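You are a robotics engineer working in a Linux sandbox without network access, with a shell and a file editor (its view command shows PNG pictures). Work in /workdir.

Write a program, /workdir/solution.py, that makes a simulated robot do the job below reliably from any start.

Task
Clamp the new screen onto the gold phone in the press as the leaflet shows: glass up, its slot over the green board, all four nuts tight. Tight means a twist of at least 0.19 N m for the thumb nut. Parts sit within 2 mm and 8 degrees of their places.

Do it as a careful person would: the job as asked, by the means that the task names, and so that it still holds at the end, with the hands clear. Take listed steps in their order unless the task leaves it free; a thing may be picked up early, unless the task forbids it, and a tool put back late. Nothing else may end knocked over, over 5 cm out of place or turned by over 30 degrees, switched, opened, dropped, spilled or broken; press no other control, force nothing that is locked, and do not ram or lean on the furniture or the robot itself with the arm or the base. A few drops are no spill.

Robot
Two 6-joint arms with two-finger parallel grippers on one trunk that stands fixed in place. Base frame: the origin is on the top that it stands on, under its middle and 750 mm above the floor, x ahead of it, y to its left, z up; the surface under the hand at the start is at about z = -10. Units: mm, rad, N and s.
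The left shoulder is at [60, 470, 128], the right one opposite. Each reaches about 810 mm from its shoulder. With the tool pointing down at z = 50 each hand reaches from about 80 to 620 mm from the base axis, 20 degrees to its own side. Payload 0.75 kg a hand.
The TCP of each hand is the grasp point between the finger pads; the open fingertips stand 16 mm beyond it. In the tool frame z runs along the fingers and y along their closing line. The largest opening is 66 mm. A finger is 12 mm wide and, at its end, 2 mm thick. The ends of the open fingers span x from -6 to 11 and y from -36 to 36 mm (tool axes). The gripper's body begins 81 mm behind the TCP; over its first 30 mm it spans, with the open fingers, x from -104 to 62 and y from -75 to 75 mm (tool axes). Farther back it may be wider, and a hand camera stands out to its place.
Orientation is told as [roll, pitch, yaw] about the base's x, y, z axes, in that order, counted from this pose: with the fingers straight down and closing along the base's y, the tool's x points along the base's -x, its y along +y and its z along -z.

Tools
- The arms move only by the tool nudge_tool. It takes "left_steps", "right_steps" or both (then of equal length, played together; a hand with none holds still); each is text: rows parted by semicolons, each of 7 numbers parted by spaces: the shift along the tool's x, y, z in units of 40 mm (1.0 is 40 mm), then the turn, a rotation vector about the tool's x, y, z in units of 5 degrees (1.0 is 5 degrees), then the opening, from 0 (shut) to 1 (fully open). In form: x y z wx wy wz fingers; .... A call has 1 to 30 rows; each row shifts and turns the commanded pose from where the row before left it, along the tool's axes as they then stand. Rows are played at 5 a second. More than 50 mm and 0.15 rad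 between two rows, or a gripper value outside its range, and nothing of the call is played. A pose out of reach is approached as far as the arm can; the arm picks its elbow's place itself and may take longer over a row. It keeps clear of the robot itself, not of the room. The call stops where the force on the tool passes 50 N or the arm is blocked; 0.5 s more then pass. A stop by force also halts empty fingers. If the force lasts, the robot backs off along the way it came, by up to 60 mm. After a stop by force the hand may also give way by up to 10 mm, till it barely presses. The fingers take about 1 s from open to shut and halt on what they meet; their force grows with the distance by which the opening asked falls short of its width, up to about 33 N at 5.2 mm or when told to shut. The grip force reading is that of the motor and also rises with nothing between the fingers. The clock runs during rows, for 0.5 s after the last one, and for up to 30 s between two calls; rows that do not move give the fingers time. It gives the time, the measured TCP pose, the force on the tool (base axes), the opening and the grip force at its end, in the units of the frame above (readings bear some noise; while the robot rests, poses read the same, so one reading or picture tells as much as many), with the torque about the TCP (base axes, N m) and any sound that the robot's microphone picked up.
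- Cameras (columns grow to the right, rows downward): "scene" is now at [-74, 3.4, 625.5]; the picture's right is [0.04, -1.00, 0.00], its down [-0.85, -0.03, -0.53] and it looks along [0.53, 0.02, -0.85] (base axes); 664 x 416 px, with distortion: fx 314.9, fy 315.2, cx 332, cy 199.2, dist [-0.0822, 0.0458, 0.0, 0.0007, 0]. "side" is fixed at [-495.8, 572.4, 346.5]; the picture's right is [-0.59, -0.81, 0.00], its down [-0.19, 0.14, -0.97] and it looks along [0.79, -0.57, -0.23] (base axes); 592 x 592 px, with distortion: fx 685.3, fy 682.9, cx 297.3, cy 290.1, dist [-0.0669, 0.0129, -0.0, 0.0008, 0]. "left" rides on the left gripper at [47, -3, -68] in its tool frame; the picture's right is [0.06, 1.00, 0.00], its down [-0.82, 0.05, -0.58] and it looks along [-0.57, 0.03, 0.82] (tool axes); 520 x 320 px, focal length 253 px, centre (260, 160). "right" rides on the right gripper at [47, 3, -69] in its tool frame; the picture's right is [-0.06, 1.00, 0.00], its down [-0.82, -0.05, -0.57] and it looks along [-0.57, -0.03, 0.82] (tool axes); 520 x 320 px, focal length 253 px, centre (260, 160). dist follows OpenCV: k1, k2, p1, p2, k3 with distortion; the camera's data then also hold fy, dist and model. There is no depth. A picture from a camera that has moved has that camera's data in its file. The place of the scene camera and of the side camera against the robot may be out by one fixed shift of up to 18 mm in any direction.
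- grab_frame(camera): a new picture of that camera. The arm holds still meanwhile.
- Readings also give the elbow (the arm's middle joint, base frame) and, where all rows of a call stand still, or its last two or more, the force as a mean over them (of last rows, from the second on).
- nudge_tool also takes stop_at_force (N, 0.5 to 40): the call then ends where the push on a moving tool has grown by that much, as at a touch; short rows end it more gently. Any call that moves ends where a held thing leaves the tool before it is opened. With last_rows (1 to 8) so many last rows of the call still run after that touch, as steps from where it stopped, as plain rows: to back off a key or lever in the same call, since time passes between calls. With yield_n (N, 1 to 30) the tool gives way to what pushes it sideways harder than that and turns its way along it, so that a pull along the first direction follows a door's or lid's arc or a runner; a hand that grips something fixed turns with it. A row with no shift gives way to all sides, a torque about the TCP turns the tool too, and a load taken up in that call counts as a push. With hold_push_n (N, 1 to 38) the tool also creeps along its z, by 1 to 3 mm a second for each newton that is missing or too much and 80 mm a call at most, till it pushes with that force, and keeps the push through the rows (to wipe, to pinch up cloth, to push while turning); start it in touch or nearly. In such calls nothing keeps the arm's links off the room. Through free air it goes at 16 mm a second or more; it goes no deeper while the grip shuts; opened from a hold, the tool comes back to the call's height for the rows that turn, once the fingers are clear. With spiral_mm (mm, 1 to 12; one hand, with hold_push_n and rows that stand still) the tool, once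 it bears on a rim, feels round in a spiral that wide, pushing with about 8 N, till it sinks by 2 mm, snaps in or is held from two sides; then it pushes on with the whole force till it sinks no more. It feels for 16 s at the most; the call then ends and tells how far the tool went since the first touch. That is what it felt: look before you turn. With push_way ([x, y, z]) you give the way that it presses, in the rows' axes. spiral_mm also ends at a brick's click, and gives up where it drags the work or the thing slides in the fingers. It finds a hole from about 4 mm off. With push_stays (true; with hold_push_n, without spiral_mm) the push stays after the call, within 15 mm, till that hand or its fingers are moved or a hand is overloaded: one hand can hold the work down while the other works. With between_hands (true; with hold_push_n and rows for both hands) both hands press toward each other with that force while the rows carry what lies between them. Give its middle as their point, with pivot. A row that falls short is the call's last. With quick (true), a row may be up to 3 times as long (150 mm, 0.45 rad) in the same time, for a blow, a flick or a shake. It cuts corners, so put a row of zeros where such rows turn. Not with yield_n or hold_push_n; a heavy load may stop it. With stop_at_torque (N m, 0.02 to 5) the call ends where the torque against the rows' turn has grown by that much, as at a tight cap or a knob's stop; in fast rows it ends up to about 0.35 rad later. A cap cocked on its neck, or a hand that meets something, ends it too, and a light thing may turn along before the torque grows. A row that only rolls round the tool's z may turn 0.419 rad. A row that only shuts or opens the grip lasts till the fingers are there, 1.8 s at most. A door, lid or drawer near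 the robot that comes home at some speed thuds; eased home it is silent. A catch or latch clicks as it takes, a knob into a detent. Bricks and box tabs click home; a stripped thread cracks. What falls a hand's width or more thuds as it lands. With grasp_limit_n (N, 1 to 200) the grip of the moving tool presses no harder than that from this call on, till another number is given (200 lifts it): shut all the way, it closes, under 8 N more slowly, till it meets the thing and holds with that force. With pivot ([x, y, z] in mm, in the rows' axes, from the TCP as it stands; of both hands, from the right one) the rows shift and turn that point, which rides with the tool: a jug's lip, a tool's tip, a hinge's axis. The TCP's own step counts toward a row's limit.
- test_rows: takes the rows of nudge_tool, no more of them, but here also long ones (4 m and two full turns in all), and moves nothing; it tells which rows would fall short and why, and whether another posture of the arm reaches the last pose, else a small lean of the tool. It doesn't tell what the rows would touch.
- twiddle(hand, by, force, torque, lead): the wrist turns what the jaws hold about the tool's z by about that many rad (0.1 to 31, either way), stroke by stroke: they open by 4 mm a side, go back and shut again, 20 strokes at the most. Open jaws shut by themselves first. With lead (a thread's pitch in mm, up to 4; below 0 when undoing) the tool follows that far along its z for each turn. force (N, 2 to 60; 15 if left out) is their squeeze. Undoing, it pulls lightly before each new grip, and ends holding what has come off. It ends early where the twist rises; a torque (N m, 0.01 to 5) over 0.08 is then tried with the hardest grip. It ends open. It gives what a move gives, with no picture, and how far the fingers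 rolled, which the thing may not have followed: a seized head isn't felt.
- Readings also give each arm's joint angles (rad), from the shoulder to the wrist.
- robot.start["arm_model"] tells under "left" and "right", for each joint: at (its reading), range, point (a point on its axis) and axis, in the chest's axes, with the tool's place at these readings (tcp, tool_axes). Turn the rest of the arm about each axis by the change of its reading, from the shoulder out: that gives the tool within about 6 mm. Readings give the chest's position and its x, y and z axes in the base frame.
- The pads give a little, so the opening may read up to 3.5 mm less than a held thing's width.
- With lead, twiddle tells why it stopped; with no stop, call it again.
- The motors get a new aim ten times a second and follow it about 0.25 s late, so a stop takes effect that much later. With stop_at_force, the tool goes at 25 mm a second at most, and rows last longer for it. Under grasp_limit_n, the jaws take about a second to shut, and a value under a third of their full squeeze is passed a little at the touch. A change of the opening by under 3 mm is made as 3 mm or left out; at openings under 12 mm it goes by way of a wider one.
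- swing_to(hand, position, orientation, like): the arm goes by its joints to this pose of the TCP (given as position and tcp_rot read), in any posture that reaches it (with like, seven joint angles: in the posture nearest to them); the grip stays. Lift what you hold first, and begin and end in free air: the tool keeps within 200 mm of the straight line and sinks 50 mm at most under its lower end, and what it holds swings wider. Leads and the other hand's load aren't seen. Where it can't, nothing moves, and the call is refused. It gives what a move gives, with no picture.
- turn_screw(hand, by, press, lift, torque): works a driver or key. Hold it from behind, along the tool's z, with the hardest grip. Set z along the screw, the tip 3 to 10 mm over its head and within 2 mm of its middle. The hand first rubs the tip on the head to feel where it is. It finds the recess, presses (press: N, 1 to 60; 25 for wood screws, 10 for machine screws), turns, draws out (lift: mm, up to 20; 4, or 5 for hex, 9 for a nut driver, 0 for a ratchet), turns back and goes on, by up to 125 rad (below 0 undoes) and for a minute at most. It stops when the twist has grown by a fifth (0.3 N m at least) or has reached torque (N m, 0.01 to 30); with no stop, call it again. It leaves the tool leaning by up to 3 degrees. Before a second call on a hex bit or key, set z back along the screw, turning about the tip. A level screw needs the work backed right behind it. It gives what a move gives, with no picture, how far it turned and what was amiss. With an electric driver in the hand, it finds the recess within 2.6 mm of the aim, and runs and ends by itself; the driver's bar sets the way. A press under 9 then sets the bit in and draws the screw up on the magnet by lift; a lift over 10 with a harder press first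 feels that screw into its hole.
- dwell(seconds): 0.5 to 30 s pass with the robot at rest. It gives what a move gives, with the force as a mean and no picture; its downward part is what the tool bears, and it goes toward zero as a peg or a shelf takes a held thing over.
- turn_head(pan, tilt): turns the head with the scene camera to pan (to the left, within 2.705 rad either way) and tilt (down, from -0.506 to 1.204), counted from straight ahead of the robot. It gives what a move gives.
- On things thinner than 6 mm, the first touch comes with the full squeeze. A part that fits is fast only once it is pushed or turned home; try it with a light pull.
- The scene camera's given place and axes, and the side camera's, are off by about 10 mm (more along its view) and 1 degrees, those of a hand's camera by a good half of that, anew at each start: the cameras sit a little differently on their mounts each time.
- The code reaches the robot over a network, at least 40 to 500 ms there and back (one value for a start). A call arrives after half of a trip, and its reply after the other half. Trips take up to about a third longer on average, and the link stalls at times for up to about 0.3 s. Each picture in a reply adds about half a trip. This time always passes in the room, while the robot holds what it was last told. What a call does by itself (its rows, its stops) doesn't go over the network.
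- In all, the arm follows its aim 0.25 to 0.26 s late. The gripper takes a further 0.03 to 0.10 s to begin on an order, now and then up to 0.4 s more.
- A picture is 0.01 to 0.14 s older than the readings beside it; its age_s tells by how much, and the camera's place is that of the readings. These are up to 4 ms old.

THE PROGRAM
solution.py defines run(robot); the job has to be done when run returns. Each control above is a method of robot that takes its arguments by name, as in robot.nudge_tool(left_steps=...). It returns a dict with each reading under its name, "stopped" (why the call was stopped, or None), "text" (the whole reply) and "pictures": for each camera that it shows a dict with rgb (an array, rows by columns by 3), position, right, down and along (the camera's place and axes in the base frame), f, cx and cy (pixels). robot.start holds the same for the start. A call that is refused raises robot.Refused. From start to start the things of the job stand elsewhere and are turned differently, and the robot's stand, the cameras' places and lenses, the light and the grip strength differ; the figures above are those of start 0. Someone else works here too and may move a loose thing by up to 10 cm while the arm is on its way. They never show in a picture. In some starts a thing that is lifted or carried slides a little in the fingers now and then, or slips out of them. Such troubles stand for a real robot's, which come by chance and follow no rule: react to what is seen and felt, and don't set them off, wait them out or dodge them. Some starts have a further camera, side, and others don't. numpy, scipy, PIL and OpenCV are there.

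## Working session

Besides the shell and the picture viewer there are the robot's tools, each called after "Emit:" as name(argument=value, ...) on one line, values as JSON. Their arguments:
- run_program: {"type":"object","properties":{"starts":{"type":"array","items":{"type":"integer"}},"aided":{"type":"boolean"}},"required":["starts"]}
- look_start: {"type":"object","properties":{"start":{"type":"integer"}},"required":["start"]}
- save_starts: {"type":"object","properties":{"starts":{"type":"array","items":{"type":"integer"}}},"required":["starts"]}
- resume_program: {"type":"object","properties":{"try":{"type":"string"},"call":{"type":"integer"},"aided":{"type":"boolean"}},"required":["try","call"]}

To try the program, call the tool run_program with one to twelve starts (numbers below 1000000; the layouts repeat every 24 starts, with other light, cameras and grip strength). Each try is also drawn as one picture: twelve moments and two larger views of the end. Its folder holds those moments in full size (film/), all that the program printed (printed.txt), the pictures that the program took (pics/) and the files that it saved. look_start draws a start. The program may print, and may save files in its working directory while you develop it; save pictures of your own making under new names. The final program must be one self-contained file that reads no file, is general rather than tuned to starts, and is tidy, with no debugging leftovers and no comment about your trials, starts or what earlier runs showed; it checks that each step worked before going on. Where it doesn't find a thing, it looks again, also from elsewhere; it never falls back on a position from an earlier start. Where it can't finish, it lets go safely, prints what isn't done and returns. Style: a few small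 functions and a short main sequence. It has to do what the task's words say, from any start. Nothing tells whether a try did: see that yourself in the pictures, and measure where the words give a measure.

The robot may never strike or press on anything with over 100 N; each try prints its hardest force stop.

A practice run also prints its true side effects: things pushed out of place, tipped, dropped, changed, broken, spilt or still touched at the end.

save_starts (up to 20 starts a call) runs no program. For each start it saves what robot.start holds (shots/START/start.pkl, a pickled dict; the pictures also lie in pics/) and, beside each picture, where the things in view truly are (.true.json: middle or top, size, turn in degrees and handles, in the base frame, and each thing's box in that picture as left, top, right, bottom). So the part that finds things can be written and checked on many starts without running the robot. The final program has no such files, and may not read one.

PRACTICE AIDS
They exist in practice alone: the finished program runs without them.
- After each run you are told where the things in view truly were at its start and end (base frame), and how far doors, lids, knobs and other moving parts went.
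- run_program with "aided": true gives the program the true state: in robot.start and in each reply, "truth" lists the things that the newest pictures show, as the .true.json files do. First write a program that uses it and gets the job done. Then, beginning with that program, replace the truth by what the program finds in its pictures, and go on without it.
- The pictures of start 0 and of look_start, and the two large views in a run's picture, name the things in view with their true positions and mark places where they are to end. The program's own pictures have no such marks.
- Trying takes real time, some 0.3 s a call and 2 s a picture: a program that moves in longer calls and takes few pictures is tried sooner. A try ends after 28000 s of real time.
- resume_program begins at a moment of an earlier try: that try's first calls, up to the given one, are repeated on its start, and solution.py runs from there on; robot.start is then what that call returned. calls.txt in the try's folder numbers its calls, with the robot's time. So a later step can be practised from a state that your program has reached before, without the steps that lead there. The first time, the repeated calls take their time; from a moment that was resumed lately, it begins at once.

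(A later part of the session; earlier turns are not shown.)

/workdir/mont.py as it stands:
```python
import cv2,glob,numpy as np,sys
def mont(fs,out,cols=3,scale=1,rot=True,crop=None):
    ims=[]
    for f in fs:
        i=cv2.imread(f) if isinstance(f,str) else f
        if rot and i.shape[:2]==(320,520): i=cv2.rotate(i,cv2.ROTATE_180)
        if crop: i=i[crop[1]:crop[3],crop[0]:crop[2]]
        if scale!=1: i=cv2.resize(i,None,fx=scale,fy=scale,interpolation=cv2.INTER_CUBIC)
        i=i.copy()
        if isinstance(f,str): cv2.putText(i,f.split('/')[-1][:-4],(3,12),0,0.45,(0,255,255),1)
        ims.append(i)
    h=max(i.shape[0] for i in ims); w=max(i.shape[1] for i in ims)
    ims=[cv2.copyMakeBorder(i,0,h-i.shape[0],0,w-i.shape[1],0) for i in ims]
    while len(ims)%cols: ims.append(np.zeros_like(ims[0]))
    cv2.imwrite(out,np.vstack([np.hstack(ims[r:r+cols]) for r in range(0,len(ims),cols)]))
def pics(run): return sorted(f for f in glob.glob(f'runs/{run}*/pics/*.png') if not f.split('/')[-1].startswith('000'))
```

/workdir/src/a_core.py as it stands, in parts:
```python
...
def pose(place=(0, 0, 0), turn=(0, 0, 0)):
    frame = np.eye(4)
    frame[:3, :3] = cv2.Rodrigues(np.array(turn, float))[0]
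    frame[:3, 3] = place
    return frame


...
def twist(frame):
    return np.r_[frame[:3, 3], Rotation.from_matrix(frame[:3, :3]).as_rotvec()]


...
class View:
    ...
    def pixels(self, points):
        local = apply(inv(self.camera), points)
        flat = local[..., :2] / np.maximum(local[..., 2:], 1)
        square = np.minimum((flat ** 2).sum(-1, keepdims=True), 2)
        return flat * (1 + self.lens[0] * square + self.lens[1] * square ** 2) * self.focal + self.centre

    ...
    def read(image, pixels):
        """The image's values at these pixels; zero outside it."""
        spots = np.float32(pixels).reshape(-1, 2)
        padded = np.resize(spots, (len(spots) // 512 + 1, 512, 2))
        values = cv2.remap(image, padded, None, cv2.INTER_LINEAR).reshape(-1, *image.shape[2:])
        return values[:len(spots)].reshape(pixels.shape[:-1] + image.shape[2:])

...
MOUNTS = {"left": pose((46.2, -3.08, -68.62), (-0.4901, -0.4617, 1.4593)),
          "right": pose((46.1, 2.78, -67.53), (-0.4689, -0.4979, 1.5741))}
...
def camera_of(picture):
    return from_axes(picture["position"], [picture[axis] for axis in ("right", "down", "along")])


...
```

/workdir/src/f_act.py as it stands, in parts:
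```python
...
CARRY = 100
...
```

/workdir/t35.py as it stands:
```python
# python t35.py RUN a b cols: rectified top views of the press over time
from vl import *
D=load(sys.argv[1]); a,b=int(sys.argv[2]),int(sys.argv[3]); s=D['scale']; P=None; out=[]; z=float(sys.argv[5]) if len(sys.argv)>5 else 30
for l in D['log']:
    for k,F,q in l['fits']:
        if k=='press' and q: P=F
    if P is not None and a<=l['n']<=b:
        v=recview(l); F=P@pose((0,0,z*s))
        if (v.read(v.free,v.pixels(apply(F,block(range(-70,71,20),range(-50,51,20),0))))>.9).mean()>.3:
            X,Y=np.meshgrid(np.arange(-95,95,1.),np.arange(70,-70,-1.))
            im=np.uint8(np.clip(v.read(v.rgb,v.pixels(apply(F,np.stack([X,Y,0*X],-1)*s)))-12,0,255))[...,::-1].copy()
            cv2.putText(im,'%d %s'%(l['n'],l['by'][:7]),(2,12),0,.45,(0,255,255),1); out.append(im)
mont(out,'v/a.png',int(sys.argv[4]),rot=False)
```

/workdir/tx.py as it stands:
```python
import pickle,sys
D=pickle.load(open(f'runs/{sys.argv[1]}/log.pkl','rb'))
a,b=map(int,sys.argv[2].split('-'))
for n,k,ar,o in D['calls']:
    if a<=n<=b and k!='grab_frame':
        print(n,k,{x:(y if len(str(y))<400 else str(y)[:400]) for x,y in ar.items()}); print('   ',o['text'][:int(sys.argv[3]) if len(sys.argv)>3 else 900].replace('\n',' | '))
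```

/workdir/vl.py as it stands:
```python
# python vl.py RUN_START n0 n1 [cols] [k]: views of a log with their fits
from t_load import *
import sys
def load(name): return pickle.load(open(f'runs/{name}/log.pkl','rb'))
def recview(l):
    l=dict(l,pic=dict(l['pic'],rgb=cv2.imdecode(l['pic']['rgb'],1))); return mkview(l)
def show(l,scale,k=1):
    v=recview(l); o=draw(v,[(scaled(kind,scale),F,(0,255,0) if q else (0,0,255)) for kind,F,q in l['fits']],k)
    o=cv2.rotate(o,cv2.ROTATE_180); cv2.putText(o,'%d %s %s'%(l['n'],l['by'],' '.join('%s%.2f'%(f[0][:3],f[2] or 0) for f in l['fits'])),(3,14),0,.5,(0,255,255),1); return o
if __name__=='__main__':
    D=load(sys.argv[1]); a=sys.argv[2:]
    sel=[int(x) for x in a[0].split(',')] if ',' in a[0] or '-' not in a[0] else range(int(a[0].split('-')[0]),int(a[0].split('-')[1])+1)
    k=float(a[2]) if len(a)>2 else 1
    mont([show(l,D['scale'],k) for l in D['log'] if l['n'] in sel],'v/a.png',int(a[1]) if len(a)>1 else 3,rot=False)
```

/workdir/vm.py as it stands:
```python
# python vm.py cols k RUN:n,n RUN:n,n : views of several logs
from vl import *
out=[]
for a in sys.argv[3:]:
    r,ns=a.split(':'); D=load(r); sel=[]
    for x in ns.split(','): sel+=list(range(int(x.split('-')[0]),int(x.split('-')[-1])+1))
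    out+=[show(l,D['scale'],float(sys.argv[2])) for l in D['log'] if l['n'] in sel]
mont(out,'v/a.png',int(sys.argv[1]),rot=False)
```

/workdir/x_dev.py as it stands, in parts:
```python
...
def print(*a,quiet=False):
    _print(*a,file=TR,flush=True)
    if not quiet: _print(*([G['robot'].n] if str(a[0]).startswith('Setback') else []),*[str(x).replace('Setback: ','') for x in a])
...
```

View /workdir/v/a.png

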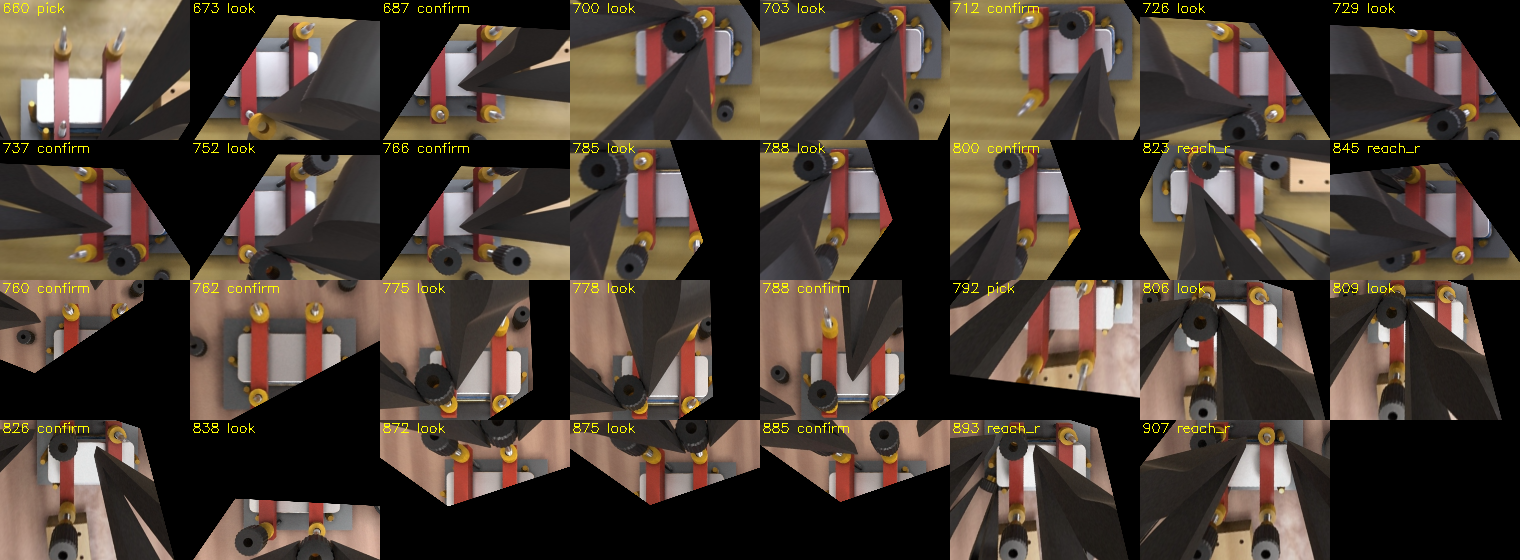

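```bash
cd /workdir && ./tt 038_start13 756 785 | grep -v "load\|trim"; echo;  ./tt 038_start15 877 893| grep -v "load\|trim"; grep -h "CONFIRM nut" runs/038*/trace.txt | awk '{printf "%s ",$NF}'
```

```text
 758 lower z70.4 [ 0.1 -0. 1.4 -0. -0. -0. ] F [1. 1.3 3. ]
 759 lower z67.5 [-0.1 0.3 3.1 0.1 -0.1 -0.1] F [0.7 2.5 4.7]
 760 lower z65.5 [ 0. 0.3 5. 0.1 -0.1 -0.1] F [ 1.2 2.3 10.7]
 762 grip 25.8 3.9
 763 grip 38.8 0.0
 764 move z82.0 [ 0.6 -0.1 1.8 -0. -0.2 -0.4] F [ 1.3 0.6 -5.2]
 765 grip 65.7 0.1
 766 refit press 0.64 [-0.3 0.1 0. -0. 0. 0. ] z0.0
 766 refit nut 0.78 [ 0.4 0.2 2. -0.1 0. 4.5] z69.3
 766 CONFIRM nut [ 0.2 -0.4 2. ]
step 19 nut call 766 t 1359
 766 nut [407. 18.] q1.00 left (-0.15, 0) cost 1.6 
 767 move z190.0 [ 1. -1. 0. 1.3 -0.5 0.5] F [5. 3.2 2.5]
 768 move z100.0 [ 4. 4.6 -8.1 1.1 0.3 0.1] F [-8.9 12.8 -2. ]
 770 move z45.7 [-0.3 -0.9 -5.5 0.6 0.2 -0.1] F [ 2.9 -2.5 2.5]
 771 move z20.7 [ 1.7 -1.1 3.6 -0.7 -0.3 0.2] F [ 3.2 -3.6 3.6]
 772 refit nut 0.83 [0.1 0.2 0.3 0. 0.1 0.2] z0.8
 775 pick z1.0 [-1.1 3.2 0.6 0.5 0.3 -0. ] F [ 1.4 -1.2 3.5]
 776 refit nut 0.71 [ 0.2 -0.1 0.1 0. 0.1 -0. ] z0.9
 781 grip 24.7 32.6
 782 move z26.7 [-3.2 -0.7 0.6 -0.1 0.3 -0.2] F [ 0.6 0.1 -4.6]
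 784 move z100.0 [-1.4 -0.6 1.2 -0.1 -0.6 -0.5] F [-3.4 7.3 0.8]
 785 refit press 0.64 [-1.1 0. 0.1 -0. -0. -0. ] z0.1

 878 lower z74.4 [ 0.7 -0.7 2. -0.2 0.2 -0. ] F [-0.3 -1.4 2.8]
 879 lower z71.2 [-0.3 -0.2 3.8 -0. 0. -0. ] F [ 0. -4.5 11.2]
 881 grip 27.4 3.9
 882 grip 39.6 0.1
 883 move z82.0 [ 0.4 -1.5 2. -0.1 -0. -0. ] F [-0.5 -0.5 -3.8]
 884 grip 65.9 0.0
 885 refit press 1.00 [-0.1 -0. -0.1 0. 0. 0. ] z0.1
 885 refit nut 0.63 [ 0.2 -0.5 2.8 0.1 0. 4. ] z73.7
 885 CONFIRM nut [-0.3 0.5 2.8]
step 20 nuts call 885 t 1538
 887 move z100.0 [-1.7 0.7 -1.3 -0.3 0.6 0.1] F [ 6.8 -9.2 -2.3]
 888 move z50.8 [-0.3 -1.3 -0.5 -0.4 0.3 -0.4] F [-0.9 -0.2 3.6]
 889 hold_down z15.8 [ 1.6 -1.3 4.7 -0.3 -0.3 0.2] F [ 1.4 -1. 4.7]
 890 HOLD left [283.4 3.8 18.6] [0.3 0.5 0.8] 13.1 t 1564 1385.5
 891 move z100.0 [ 2.7 -1. -5.5 -1.1 0.3 -0.3] F [-4.5 -8.4 -1.3]
 892 move z90.3 [ 0.2 1.1 -0.2 0.1 -0.2 0.2] F [ 4.5 10.2 0.8]
 893 refit nut 0.63 [ 0.1 0.3 2.8 -0.1 0. 1.7] z73.6
0.5] 0.3] 0.8] 0.4] 0.8] 0.9] ] 1.2] ] 2.8] ] 2.8] 2.1] 1.4] 1.7] 1.7] 0.1] 0.2] ] 
```

```bash
cd /workdir && python vm.py 3 1 038_start13:766,769,785 038_start15:885 038_start21:690,692; python tx.py 038_start13 767-767 | cut -c1-600; ./tt 038_start21 676 692 | grep -v "trim"
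```

```text
767 nudge_tool {'right_steps': '-0.00069 0.01039 -0.00512 -0.02321 -0.02268 -0.00096 1.00000; -0.05423 -0.01772 -0.63496 0.00805 0.00038 0.02622 1.00000; -0.05391 -0.01725 -0.63459 0.00629 0.00033 0.02792 1.00000; 0.53265 -0.26144 -0.00334 0.02850 0.20976 0.71103 1.00000; 0.46523 -0.25930 -0.11785 0.02853 0.06961 0.71658 1.00000; 0.50255 -0.32262 -0.12811 0.03420 0.07806 0.80441 1.00000; 0.54147 -0.40348 -0.13975 0.04155 0.08830'}
    clock: 1255.2 | left_position: [296.5, 393.0, 205.1] | left_tcp_rot: [-0.073, 0.0, -0.03] | left_wrist_force: [4.9, -2.7, 1.4] | left_mean force: [4.47, -3.04, 2.03] | left_wrist_torque: [-0.07, -0.07, 0.12] | left_width: 66.1 | left_grasp_force: 0.1 | left_joint angles: [0.257, -0.374, 0.0, 2.026, 0.072, 1.473, 0.22] | left_elbow: [8.0, 483.9, 429.0] | right_position: [301.6, -406.6, 202.2] | right_tcp_rot: [-0.009, -0.009, 0.0] | right_wrist_force: [5.0, 3.2, 2.5] | right_mean force: [5.42, 2.69, 2.31] | right_wrist_torque: [0.07, -0.05, -0.07] | right_width: 65.7 | right_grasp_force: 0.
 676 move z100.0 [ 2.1 0.2 -3.9 1. -0.4 0.3] F [-7.8 12.8 -3. ]
 677 load 0.92 [-3.7 0.3 1.6] pitch 6.0
 677 refit press 0.64 [ 0.8 0.5 -0.1 -0. -0. 0.4] z0.1
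 678 move z90.4 [-1.7 -1. -1.9 0. 0.3 -0.2] F [ 6.1 -12.4 0.2]
 679 move z76.4 [-0.7 -0.6 -0.9 0. 0.2 0.1] F [ 1.7 -2.8 1.3]
 680 load 0.95 [-3.7 0.3 1.4] pitch 6.0
 680 refit press 0.64 [0.2 0. 0.3 0. 0. 0.2] z0.3
 683 lower z70.6 [ 0.8 0.7 1.2 -0. 0. 0.1] F [ 0.4 -1.3 2.2]
 684 lower z67.6 [ 0.1 -0.4 2.5 -0.1 -0.1 -0. ] F [ 0.7 -1. 3.6]
 686 grip 26.0 5.2
 687 grip 38.0 0.0
 688 move z82.0 [ 1.2 0.9 2.5 0.1 -0.4 -0.1] F [ 0.2 -0.2 -5. ]
 689 grip 66.0 0.1
 690 refit press 0.86 [-0.4 -0.3 -0.2 0. -0. -0.1] z0.1
 690 refit nut 0.00 [0. 0. 0. 0. 0. 0.] z67.5
 691 move z192.7 [-0.2 -0.5 0.2 -0. -0.3 -0.2] F [-8.2 13.7 -7. ]
 692 refit press 1.00 [-0.3 0.3 0. -0. -0.1 -0. ] z0.1
 692 refit nut 0.00 [0. 0. 0. 0. 0. 0.] z67.6
```

View /workdir/v/a.png

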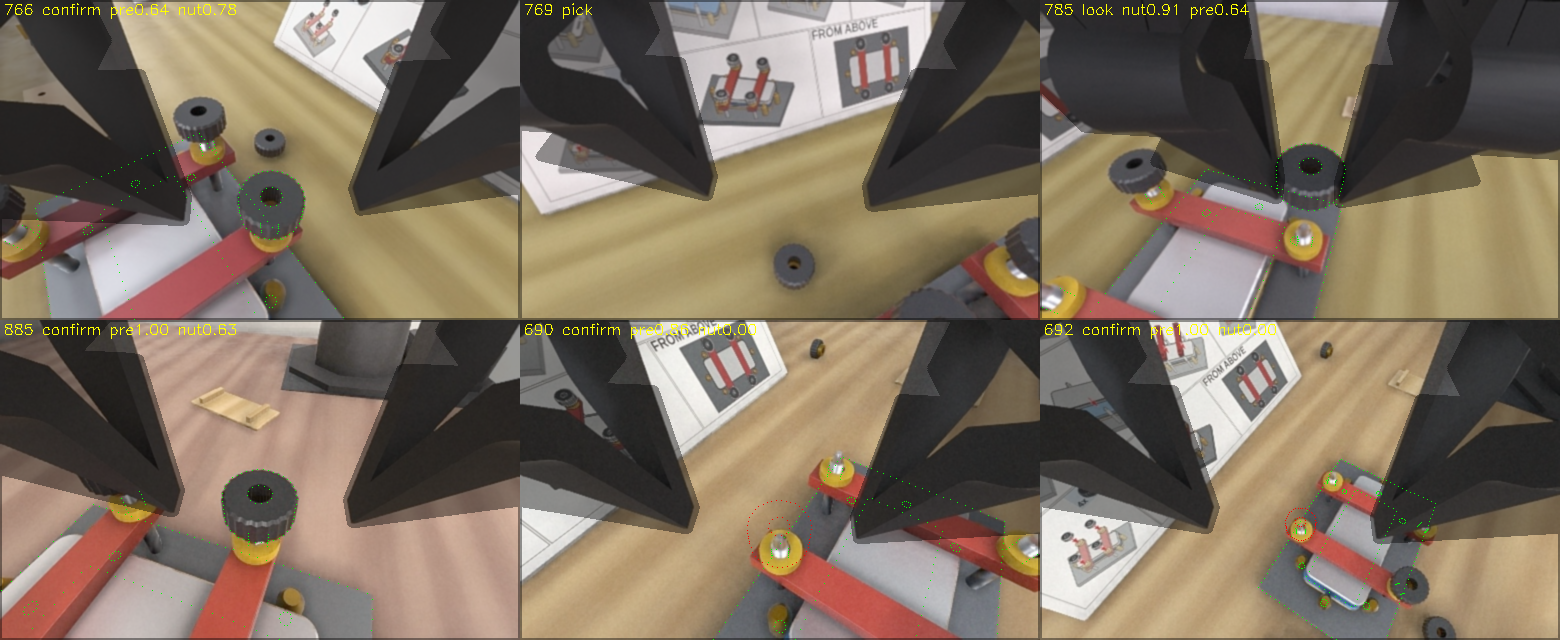

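```bash
cd /workdir
python t35.py 038_start21 360 600 8 38; grep -n "^step" runs/038_start21/trace.txt | cut -d: -f2 | awk '{printf "%s@%s ",$3,$5}'
```

```text
peg@52 peg@117 peg@143 peg@169 peg@199 peg@229 phone@266 screen@296 pad@328 plate@360 bar@425 bar@459 washer@486 washer@520 washer@550 washer@588 nut@632 nut@661 nut@701 nut@774 nut@809 nut@823 nut@869 nut@911 nut@957 nut@1003 nut@1045 nut@1087 
```

View /workdir/v/a.png

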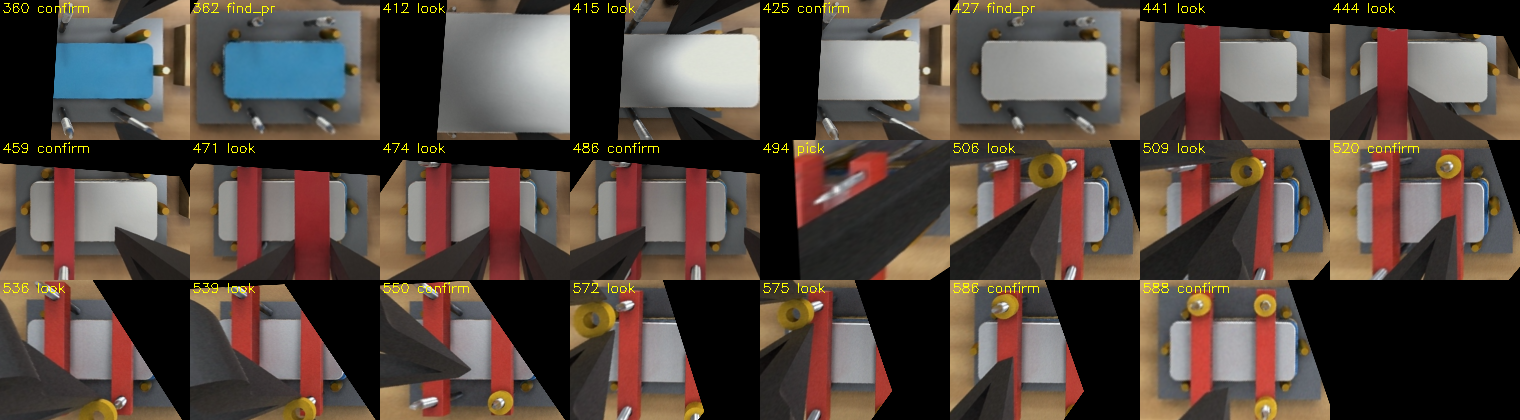

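```bash
cd /workdir && python t35.py 038_start21 600 830 8 38; grep -h "refit press" runs/038_start21/trace.txt | sed 's/[][]/ /g' | awk '$1>590 && $1<830 && ($5*$5+$6*$6>0.8)' 
```

```text
      677 refit press 0.64   0.8  0.5 -0.1 -0.  -0.   0.4  z0.1
      701 refit press 1.00  -0.1 -4.9  0.2 -0.  -0.  -3.7  z0.2
```

View /workdir/v/a.png

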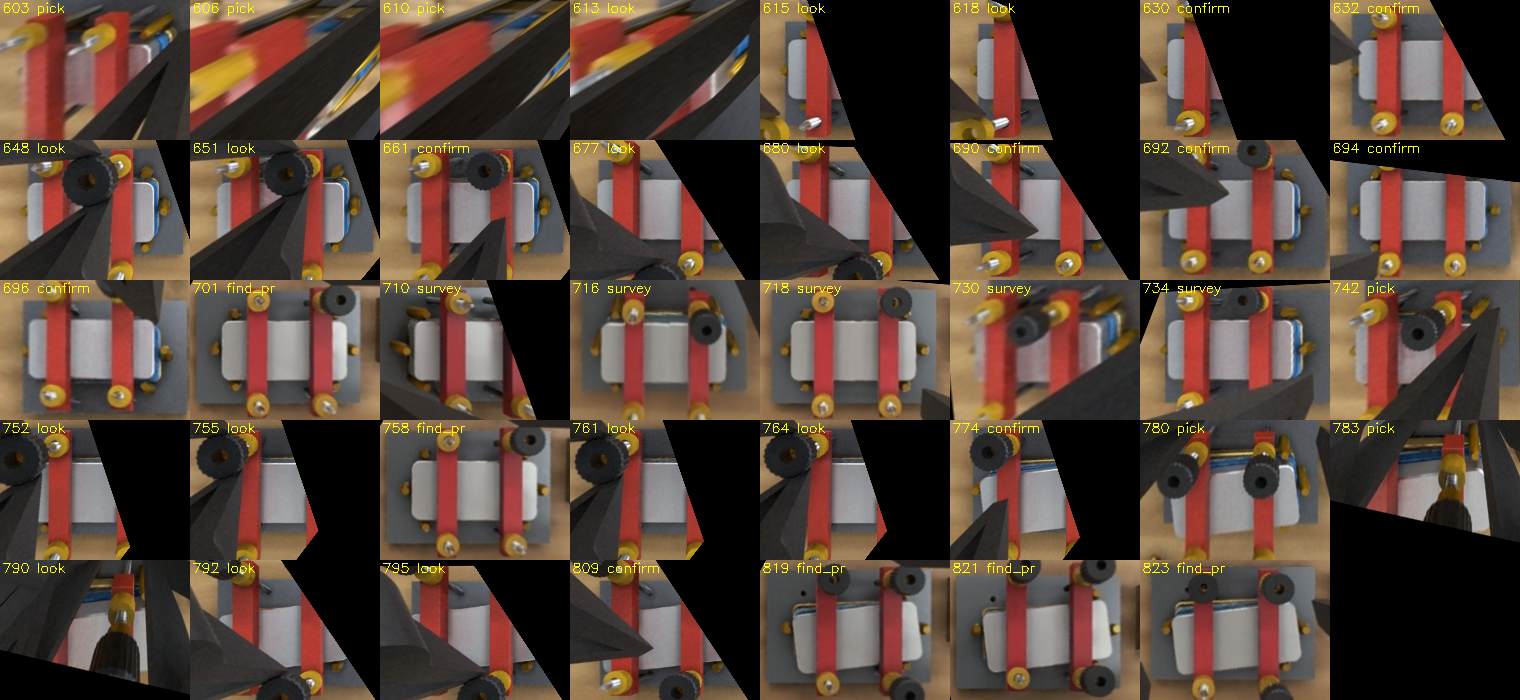

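```bash
cd /workdir && ./tt 038_start21 762 774; echo; ./tt 038_start14 255 272 | grep -v "refit press"; echo; python t35.py 038_start17 150 412 8 30;  grep -n "^step" runs/038_start17/trace.txt | cut -d: -f2 | awk '{printf "%s@%s ",$3,$5}'
```

```text
 762 move z92.4 [ 0.9 0.1 -2.2 0.1 0. 0. ] F [ 5.7 -14.4 0.1]
 763 move z78.4 [-0.6 -0.6 1.4 -0.2 -0. 0. ] F [ 3.2 -7. 2.4]
 764 load 0.86 [-4.1 0.4 -0.1] pitch 6.6
 764 refit press 0.00 [ 0. 0. 0. 0. 0. -0.] z0.2
 766 trim [0.3 1.1] moved [-0.4 1.2]
 767 lower z70.7 [ 0.3 0.5 0.6 -0. -0.1 -0. ] F [ 1.7 -4.4 2.9]
 768 lower z67.7 [-0.6 1. 1.4 0.1 -0. -0.1] F [ 1.3 -4.1 5.7]
 770 grip 25.6 4.7
 771 grip 38.4 0.0
 772 move z82.0 [ 0.3 0.2 3.3 -0. -0.1 -0. ] F [ 0.5 -3. -4. ]
 773 grip 66.0 0.0
 774 refit press 0.74 [-0.8 0.1 0.2 0. -0. -0.4] z0.5
 774 refit nut 0.85 [ 0.6 -0.9 0.2 0.1 -0. -0.2] z68.0
 774 CONFIRM nut [-0.9 -0.6 0.2]
step 18 nut call 774 t 1260

 255 load 0.90 [ 8.1 -0.3 -14.2] pitch -34.0
 257 trim [1.1 1.1] moved [1.9 1.2]
 259 trim [-0.4 -0.1] moved [0. 0.]
 260 lower z25.7 [-0.3 -0.3 2.8 -0.1 -0.1 -0.4] F [ 0. -1.9 3.3]
 261 lower z23.7 [-0.9 -0.3 2.8 -0.2 -0.2 -0. ] F [-1.8 7.8 2.4]
 262 lower z17.5 [ 0.1 -0.3 2.2 0.1 -0.1 -0.2] F [-0.3 -2. 4.7]
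 263 load 0.90 [ 8.1 -0.4 -14.5] pitch -33.5
 265 grip 10.9 4.3
 266 grip 23.0 0.1
 267 move z82.0 [ 1.3 0.9 1.9 0.3 -0.3 0.2] F [ 0.1 -1.2 -4.7]
 268 grip 66.1 0.1
 269 refit peg 0.00 [0. 0. 0. 0. 0. 0.] z4.2
 271 move z129.4 [-2. 0.8 2.2 -0.1 -0.3 -0.5] F [ 3.3 -10.9 -0.2]
 272 refit peg 0.00 [0. 0. 0. 0. 0. 0.] z4.6

peg@54 peg@124 peg@172 peg@218 peg@262 peg@272 peg@340 peg@376 peg@430 peg@473 peg@530 peg@570 peg@616 peg@661 peg@718 
```

View /workdir/v/a.png

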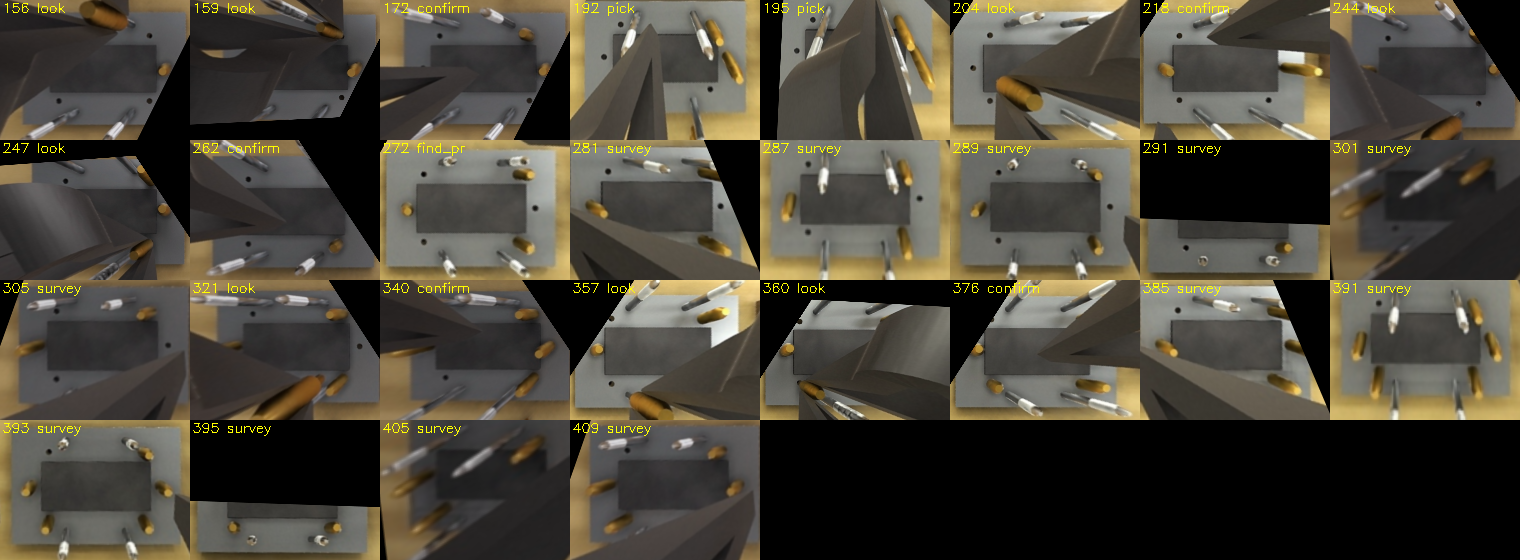

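```bash
cd /workdir && python -c "import mujoco" 2>&1 | tail -1; ./tt 038_start17 247 262 | grep -v "trim";  ./tt 038_start19 235 266 | grep -v "trim\|refit press"; python vm.py 3 1 038_start17:247-262 038_start19:240-260
```

```text
 247 load 0.83 0.92 0.82 [ -3.2 0.5 -12.7] pitch -2.5
 247 refit press 0.90 [ 0.1 -0.3 -0.2 -0. 0. -0.1] z-0.2
 252 lower z23.4 [-0.2 -0.9 2.9 -0.3 0. 0. ] F [ 0.5 -0.4 3.4]
 253 lower z21.4 [-0.5 -0.4 2.4 -0.2 0.2 0. ] F [-2.2 3.1 3. ]
 254 lower z14.4 [ 0.1 -0.3 5. -0. 0. -0. ] F [-1. 2. 5.2]
 255 lower z12.4 [ 0.1 -0.3 6.9 -0. 0. -0. ] F [ 0.2 -1.1 8.6]
 256 load 1.00 [ -3.1 0.5 -12.7] pitch -2.7
 258 grip 12.2 3.2
 259 grip 24.3 0.0
 260 move z82.0 [ 1.9 -3.8 3.9 -0.2 -0.2 0.1] F [ 0.8 -0.6 -5.1]
 261 grip 65.6 0.2
 262 refit press 0.84 [-0.3 -0.2 0.2 0. 0. 0.1] z0.0
 262 refit peg 0.98 [-0.3 0.2 -0.1 -0.1 -0.1 -0.5] z5.1
 262 CONFIRM peg [ 0.2 0.3 -0.1]
step 4 peg call 262 t 420
 262 peg [395. -9.] q0.84 right (0, 0) cost 3.4 
 240 lower z9.4 [-2.7 6.2 16. 0.2 -0.1 0.1] F [-5.2 9.2 12.4]
 241 load 1.00 [-8.2 0.1 -8.7] pitch 2.5
 242 move z29.4 [-4.8 10.6 17.3 0.1 -0.4 0. ] F [ 1.4 -4.5 -4.7]
 243 move z24.8 [-1.4 3.2 -0.7 0.4 0.2 0.1] F [-2.4 8.3 1.7]
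 244 load 0.80 0.60 0.69 [-8.1 0.1 -8.5] pitch 2.3
 251 lower z9.1 [-3.1 6. 8.7 0.5 0.3 -0.2] F [-0.5 1.2 5.8]
 252 lower z7.1 [-2.9 5.7 10.7 0.4 0.2 -0. ] F [-3.4 8.5 5.9]
 253 lower z5.1 [-2.9 5.6 12.6 0.5 0.3 0.2] F [-5.4 12.7 8. ]
 254 load 0.93 [-8.3 0.1 -8.2] pitch 2.1
 256 grip 10.7 3.7
 257 grip 22.9 0.2
 258 move z82.0 [-6.4 10.5 15.8 0.3 0.2 0. ] F [ 0.9 -1.2 -5. ]
 259 grip 66.1 0.0
 260 refit peg 0.00 [0. 0. 0. 0. 0. 0.] z3.7
 261 move z128.4 [-3.6 6.6 9.1 -0. -0.2 -0.3] F [ 4.4 -10.2 -0.7]
 262 refit peg 0.00 [0. 0. 0. 0. 0. 0.] z3.6
 263 move z128.4 [-0.1 5.2 9.6 -0. 0.1 -0.1] F [-4.1 8.6 -1.1]
 264 refit peg 0.00 [0. 0. 0. 0. 0. 0.] z4.0
 265 move z128.4 [-5.8 -1.5 8.6 -0.2 -0.1 0.2] F [-5.5 6.6 -1.3]
 266 refit peg 0.00 [0. 0. 0. 0. 0. 0.] z4.1
 TROUBLE 266 confirm
Setback: the peg does not lie on its seat.
```

View /workdir/v/a.png

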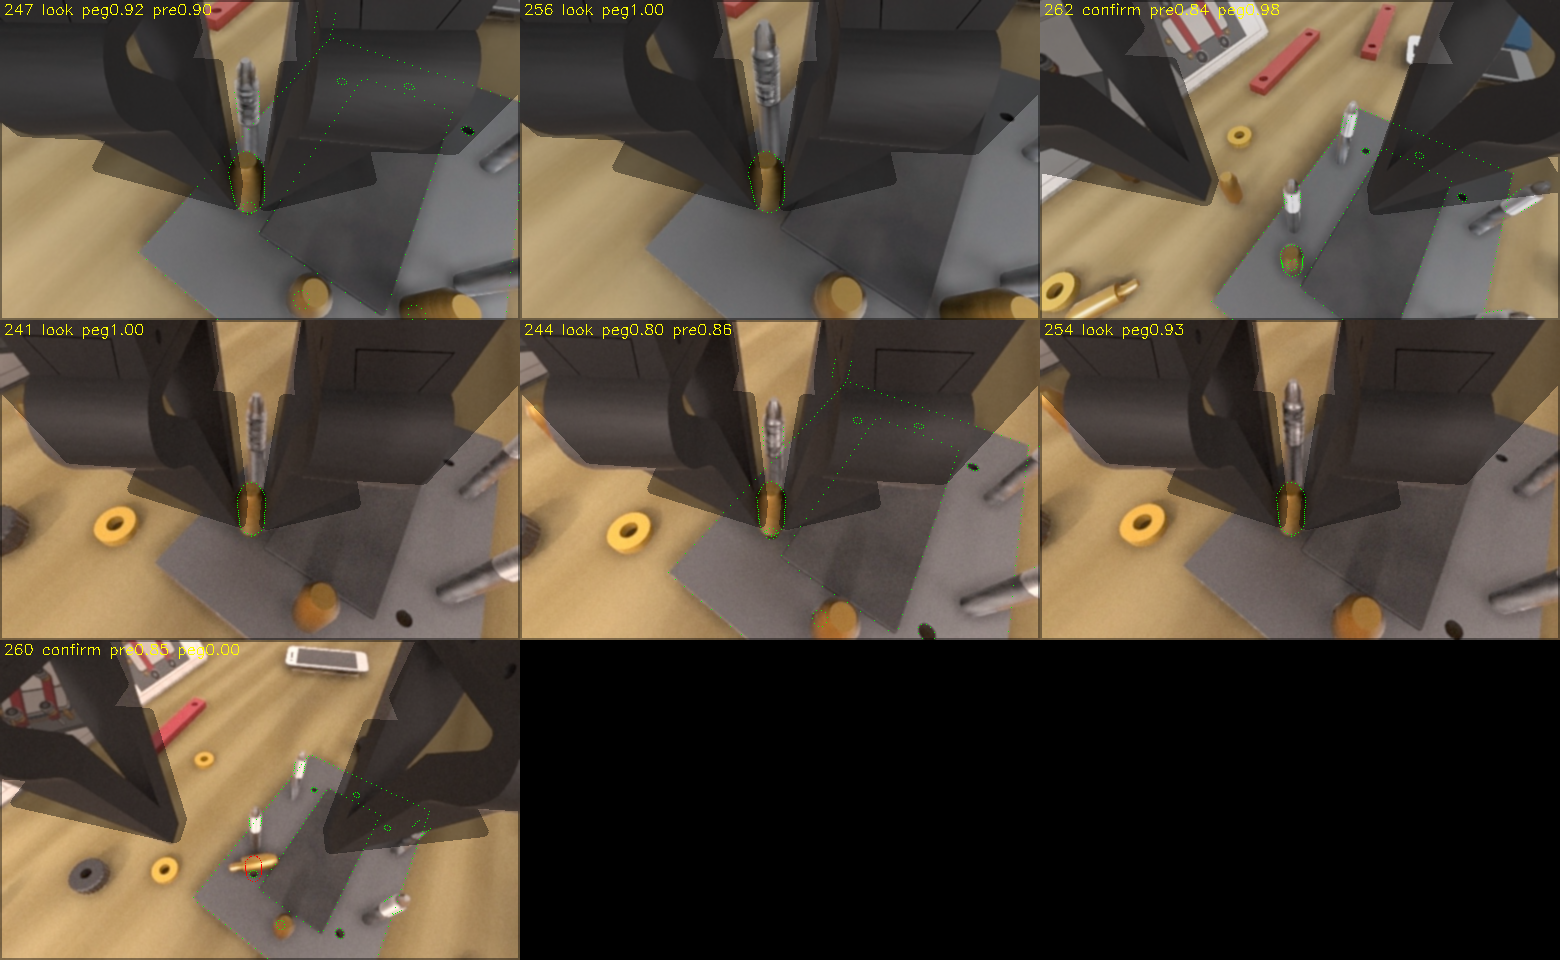

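```bash
cd /workdir && ./tt 038_start19 89 160 | grep -v "refit\|load\|grip" | cut -c1-70 | paste - - | column -t -s$'\t'
```

```text
bash: column: command not found
```

```bash
cd /workdir && ./tt 038_start19 89 150 | grep -v "refit\|grip" | cut -c1-70; python - <<'E'
import sys; sys.path.insert(0,'/workdir')
from vl import *
for d in sorted(glob.glob('runs/038_*')+glob.glob('runs/029_*')):
    L=load(d[5:]); o=[]
    for a in('left','right'):
        e=np.array([m['err'][:3] for m in L['moves'] if m['arm']==a and m['by']=='move' and m['n']>89]+[[0,0,0]])
        o+=[a[0],e.mean(0).round(1),e.std(0).round(1)]
    print(d[5:],*o)
E
```

```text
 90 peg [328. 180.] q0.96 left (0, 0) cost 1.0 
 91 move z100.0 [-4.9 1.7 10.6 -0.3 -0.4 -0.1] F [ 7.5 -7.7 0.6]
 93 move z62.1 [-5.2 3.9 7.6 0.2 0.1 -0.1] F [-0.2 -0.4 3.5]
 94 move z37.1 [-0.8 -0.6 -1.2 0.1 -0. -0.1] F [ 0.2 -0.6 3.3]
 96 move z27.3 [-5. 5.4 8.9 -0.1 -0.1 -0.1] F [ 5.3 -6.2 -3.4]
 97 move z36.2 [ 0.8 0.1 0.4 0.2 0.2 -0. ] F [-6. 6.2 -0.2]
 98 pick z12.2 [-0.1 1. 0.4 -0.1 -0.2 0.2] F [0. 0. 3.9]
 100 move z3.9 [-2.2 3.4 9.2 -0.3 -0.2 0.2] F [ 6.5 -6.2 -2.9]
 101 move z13.2 [-1.5 0.7 -0.2 0.3 0.3 0.2] F [-4.8 6.1 0.8]
 103 trim [ 1.6 -0.7] moved [ 7.6 -7.5]
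 104 move z4.6 [-7.3 6.7 8.5 0.1 0. -0.3] F [ 6.3 -6.1 -3.5]
 105 move z13.1 [-0.1 -0.5 -0.6 0.2 0.2 -0.1] F [-5. 4.7 1.1]
 107 move z37.7 [ 0.3 0.8 -0.2 -0.2 -0.1 -0.1] F [ 0.1 -0.8 -4.5]
 108 load 0.60 0.64 1.00 [-7.7 0.3 -9.2] pitch 1.0
 109 move z101.0 [-4.5 3.6 5.9 0.7 -0.4 -0. ] F [-2.5 8.2 -2. ]
 110 load 1.00 [-8. 0.3 -8.7] pitch 1.1
 111 move z77.0 [-2.9 6.1 7.9 0.1 0.1 -0.2] F [-0.5 0.5 2.6]
 112 move z25.4 [ 1.6 -1.3 3. -0.3 -0.1 -0. ] F [ 1. -0.1 2.6]
 113 load 0.91 [-8.1 0.2 -8.4] pitch 1.2
 114 move z19.9 [-3.7 6.9 6.7 0.1 0.1 0.1] F [ 5.1 -9.1 -2.6]
 115 move z26.6 [ 0.3 0.2 0.9 -0.1 -0.3 -0.1] F [-4.4 9.2 0.6]
 117 trim [-0.3 -0.2] moved [ 3.2 -5.6]
 118 move z19.3 [-3.4 6.1 8.2 0.1 0.1 0.1] F [ 4.7 -10.1 -1.7]
 119 move z27.4 [ 0.1 -0.9 0.9 -0. 0.1 -0.1] F [-5.6 8.7 -0.3]
 120 lower z16.7 [ 0.9 -1.9 8. -0.7 -0.1 0. ] F [-0.9 0.8 16.1]
 121 load 0.67 0.71 0.87 [-8.4 0.5 -9.5] pitch 5.3
 122 move z28.6 [-2.7 3.7 6.8 -0. 0. 0.1] F [-0.1 -0.7 -4.5]
 123 move z26.1 [ 0.8 1.4 1.5 -0.2 0.1 0.3] F [ 5. -9.2 -2.5]
 124 load 0.80 0.93 0.87 [-8.5 0.4 -9. ] pitch 4.8
 125 move z20.1 [-3. 6.4 6.5 -0. -0.1 0. ] F [ 5.1 -8.2 -2.7]
 126 move z26.6 [-1.2 0.7 0.1 0.2 -0.4 -0.4] F [-3.1 8. 0.4]
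 128 trim [ 1. -0.8] moved [ 3.8 -7.3]
 129 move z19.1 [-3.6 6.1 8.7 -0.3 -0.2 0. ] F [ 3.3 -10.1 -1.9]
 130 move z27.8 [-0.2 -0.3 -1. 0.2 0.1 0. ] F [-3.9 7.8 -0.5]
 131 lower z18.0 [ 1.2 -0.9 7. -0.4 0.1 -0.2] F [-1. 0.4 14.4]
 132 load 0.87 [-8.5 0.4 -8.9] pitch 5.2
 133 move z29.4 [-3.7 6.9 6.4 0.3 0.2 -0.1] F [-0.3 -0.9 -5.2]
 134 move z25.6 [ 1.2 -0.7 0.4 -0.4 -0.2 -0.2] F [ 1.2 -1.2 3.7]
 135 load 0.80 0.87 0.87 [-8.5 0.3 -9. ] pitch 5.7
 136 move z18.2 [-2.1 5.7 7. 0.1 0. 0.1] F [ 4.8 -9.4 -2.8]
 137 move z25.2 [ 0.2 -1.1 0.6 -0. 0.1 0.1] F [-1.9 6.4 -0.1]
 139 trim [-0.1 1.1] moved [ 3.4 -6.4]
 140 move z18.5 [-4. 9.2 7.5 0.3 -0.1 0. ] F [ 3.7 -9.2 -2.9]
 141 move z26.0 [ 0.2 0.4 1.3 -0. 0. -0.1] F [-2.7 9.7 0.7]
 142 lower z18.0 [ 0.2 -0.5 7. -0.1 -0.3 -0.1] F [-0.5 0.4 14. ]
 143 load 0.93 [-8.6 0.3 -8.9] pitch 5.9
 144 move z29.1 [-3.7 6.3 8.3 -0. 0.1 -0. ] F [ 0.8 -0.1 -5.2]
 145 move z25.6 [-0. -1. 0.6 0.1 0.2 -0.3] F [ 0.1 -0.6 2.9]
 146 load 1.00 [-8.7 0.3 -8.6] pitch 6.0
 147 move z18.5 [-3.3 7.2 7.4 -0.2 -0.2 -0.2] F [ 2.8 -9.1 -3.4]
 148 move z25.9 [0.3 0.4 0.2 0.2 0.1 0.3] F [-3.3 8.7 0.5]
 150 trim [-0.2 -0.4] moved [ 2.8 -6.6]
029_start0 l [ 0.1  0.3 -0.8] [2.5 1.9 3.2] r [ 0.1 -0.2 -1. ] [2.1 1.8 3.2]
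029_start1 l [-0.2  0.3 -1. ] [1.1 1.5 1.5] r [-0.   0.  -0.6] [1.4 1.3 2.3]
029_start10 l [ 0.1 -0.  -0.1] [1.6 1.6 2.3] r [-0.3 -0.3 -0.5] [1.3 2.2 2.6]
029_start11 l [-0.1  0.  -0.1] [1.5 1.6 2.6] r [ 0.1 -0.  -0.6] [2.1 1.6 2.4]
029_start12 l [-0.1  0.1 -0.6] [1.9 1.2 2.2] r [ 0.3 -0.  -1.1] [1.6 1.4 2.4]
029_start2 l [ 0.  -0.1 -1. ] [1.7 1.5 2.6] r [ 0.  -0.   5.6] [ 1.8  1.5 15.5]
029_start3 l [-0.4  0.4  0.3] [1.5 1.4 2.4] r [ 0.2 -0.3 -0.3] [1.8 1.5 7.1]
029_start4 l [ 0.1  0.1 -1.8] [1.7 1.6 4.2] r [ 0.1 -0.2 -0.9] [1.7 1.8 2.5]
029_start6 l [-0.1 -0.  -0.2] [1.5 1.1 2.5] r [ 0.3 -0.2 -0.7] [2.1 1.6 2.2]
029_start7 l [-0.2  0.1 -0.5] [1.3 1.4 2.1] r [-0.1  0.  -0.3] [1.4 1.1 1.6]
029_start8 l [-0.2  0.1 -0.4] [1.4 1.3 2.2] r [-0.1 -0.2 -0.7] [2.  2.  2.8]
029_start9 l [-0.2  0.1 -1.6] [2.  1.5 4.1] r [ 0.  -0.1 -0.4] [1.1 1.3 1.8]
038_start0 l [ 0.1  0.1 -1. ] [1.6 1.3 2.3] r [-0.2 -0.3 -1.6] [1.8 1.6 3.9]
038_start13 l [ 0.1  0.3 -0.9] [1.9 1.2 3.1] r [ 0.  -0.1 -0.9] [1.4 1.4 2.9]
038_start14 l [-0.1  0.1 -0.4] [1.4 1.2 2.1] r [ 0.1 -0.1 -1.2] [1.7 1.5 2.1]
038_start15 l [-0.1  0.1 -0.7] [1.4 1.3 2.6] r [-0.  -0.  -0.6] [1.3 1.3 2.5]
038_start16 l [ 0.  -0.1 -0.5] [1.5 1.1 1.9] r [ 0.1  0.  -1.3] [1.7 1.3 2.9]
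038_start17 l [ 0.2 -0.1 -0.4] [1.6 1.3 1.8] r [ 0.2 -0.1 -1.4] [1.8 1.4 2.9]
038_start19 l [-1.6  2.3  5. ] [2.9 2.9 4.8] r [ 0.2 -0.2 -1. ] [1.7 1.5 2.9]
038_start2 l [-0.1 -0.  -0.7] [1.7 1.4 2.3] r [-0.  -0.2 -1. ] [2.  1.7 3. ]
038_start20 l [-0.  -0.  -0.8] [1.6 1.1 2.4] r [-0.1 -0.2 -1.4] [1.6 1.5 2.8]
038_start21 l [ 0.   0.2 -0.6] [1.4 1.1 2.1] r [-0.1 -0.1 -1.1] [1.4 1.3 2.5]
038_start23 l [ 0.2 -0.  -0.4] [1.3 1.4 2. ] r [ 0.3 -1.1 -1. ] [ 2.4 15.5  2.1]
038_start3 l [-0.5  0.1  0.6] [1.2 1.1 2.1] r [ 0.  -0.1 -1.2] [1.6 1.3 2.7]
```

```bash
cd /workdir && python - <<'E'
from t_load import *
for st in range(24):
    S=pickle.load(open(f'shots/{st}/start.pkl','rb')); o=[]
    for a in('left','right'):
        tool = pose(S[a+'_position'], Rotation.from_euler("xyz", S[a+'_tcp_rot']).as_rotvec()) @ pose(turn=(0, pi, 0))
        M=inv(tool)@camera_of(S['pictures'][a]); o+=[(M-MOUNTS[a])[:3,3].round(1),(twist(M@inv(MOUNTS[a]))[3:]*1000).round(),round(S['pictures'][a]['f'])]
    print(st,*o)
E
```

```text
0 [ 0.1  0.3 -0.1] [-1.  0. -0.] 253 [ 0.1  0.2 -0.2] [ 1.  1. -1.] 253
1 [0.1 0.  0.1] [ 1. -2.  1.] 253 [ 0.   0.2 -0.2] [-0. -1.  2.] 253
2 [-0.2 -0.1  0. ] [ 0. -1. -1.] 253 [0.2 0.1 0. ] [-0. -1. -0.] 253
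3 [-0.9 -0.1  1.5] [-1. -1. -0.] 253 [ 0.1 -0.2  0.1] [-1. -1.  0.] 253
4 [-0.  -0.  -0.1] [-1.  2. -1.] 253 [ 0.1 -0.1 -0. ] [-1.  2. -0.] 253
5 [ 0.  -0.1 -0. ] [ 0.  1. -0.] 253 [-0.2 -0.1  0.1] [-0.  0. -1.] 253
6 [-0.   0.2 -0.1] [-1. -2.  1.] 253 [-0.1  0.1  0.1] [ 0. -2.  1.] 253
7 [ 0.4 -0.1 -0.4] [ 1. -3. -1.] 253 [-0.1 -0.2  0.2] [-0. -1. -0.] 253
8 [-0.2 -0.3 -0.1] [-0.  1. -1.] 253 [ 0.1 -0.3  0. ] [-1. -1. -1.] 253
9 [-0.  -0.  -0.1] [-0. -0.  2.] 253 [-0.2  0.2 -0.1] [-1.  1.  1.] 253
10 [-0.2  0.1 -0. ] [ 0.  0. -1.] 253 [-0.1  0.3  0.1] [ 0. -0.  1.] 253
11 [-0.1  0.1 -0. ] [ 0. -1. -2.] 253 [-0.2 -0.2  0.3] [ 0.  0. -2.] 253
12 [0.1 0.1 0. ] [ 1.  1. -1.] 253 [0.1 0.2 0.1] [ 0.  1. -1.] 253
13 [ 0.2 -0.3 -0.2] [1. 0. 0.] 253 [-0.1 -0.2  0. ] [ 1.  1. -0.] 253
14 [ 0.1 -0.1 -0. ] [ 2. -0.  1.] 253 [ 0.3  0.1 -0.2] [ 1. -1.  0.] 253
15 [-0.  -0.  -0.1] [-1.  0.  1.] 253 [-0.2  0.   0.1] [0. 0. 0.] 253
16 [0.1 0.3 0.1] [ 1. -1.  1.] 253 [-0.1  0.2 -0.2] [-0. -1.  1.] 253
17 [-0.1  0.1  0.1] [ 0.  1. -1.] 253 [ 0.1  0.1 -0.2] [ 0.  1. -0.] 253
18 [ 0.3 -0.1 -0. ] [-2.  0.  1.] 253 [-0.3 -0.  -0.2] [-0. -0.  1.] 253
19 [-6.2  0.6  8.8] [ 1.  2. -0.] 253 [-0.2  0.1 -0.1] [ 0.  1. -0.] 253
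20 [ 0.4  0.2 -0. ] [-1. -3.  1.] 253 [0.1 0.3 0.1] [-0. -2.  0.] 253
21 [ 0.2 -0.1  0.2] [ 0. -0.  0.] 253 [ 0.1 -0.2 -0.2] [-0.  0.  0.] 253
22 [-0.1 -0.1 -0.2] [-1.  1. -1.] 253 [0.  0.4 0.1] [ 1. -1. -0.] 253
23 [-0.2 -0.1  0.1] [1. 2. 1.] 253 [-0.1  0.2 -0.2] [ 1.  2. -0.] 253
```

```bash
cd /workdir
cat > t36.py <<'E'
# python t36.py cols RUN:x,y:a-b ...: crops of all views that show a place
from vl import *
out=[]
for a in sys.argv[2:]:
    r,p,ns=a.split(':'); D=load(r); p=np.array([*map(float,p.split(',')),D['states'][0]['rest']['table']+8]); n0,n1=map(int,ns.split('-'))
    for l in D['log']:
        if n0<=l['n']<=n1:
            v=recview(l); c=v.pixels(p[None])
            if v.read(v.free,c)[0]>.9 and norm(v.eye-p)<450:
                im=cv2.imdecode(l['pic']['rgb'],1)[...,::-1]; h=int(45*253/norm(v.eye-p))
                o=cv2.rotate(cv2.resize(cv2.getRectSubPix(im,(2*h,2*h),tuple(map(float,c[0]))),(170,170),interpolation=cv2.INTER_CUBIC),cv2.ROTATE_180)
                cv2.putText(o,'%s %d %s'%(r.split('start')[1],l['n'],l['by'][:4]),(2,12),0,.45,(255,255,0),1); out.append(o)
mont(out,'v/a.png',int(sys.argv[1]),rot=False)
E
python t36.py 9 038_start17:415,85:377-411 038_start3:235,330:50-89 038_start14:248,11:50-89 038_start14:270,-244:281-346 038_start0:333,270:50-240 038_start23:294,400:50-93 038_start17:263,386:377-424 038_start14:212,328:281-320 038_start23:192,187:930-940 038_start23:96,170:930-940 038_start23:340,113:930-940; python tx.py 038_start23 93-93 | cut -c1-300
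```

```text
(no output)
```

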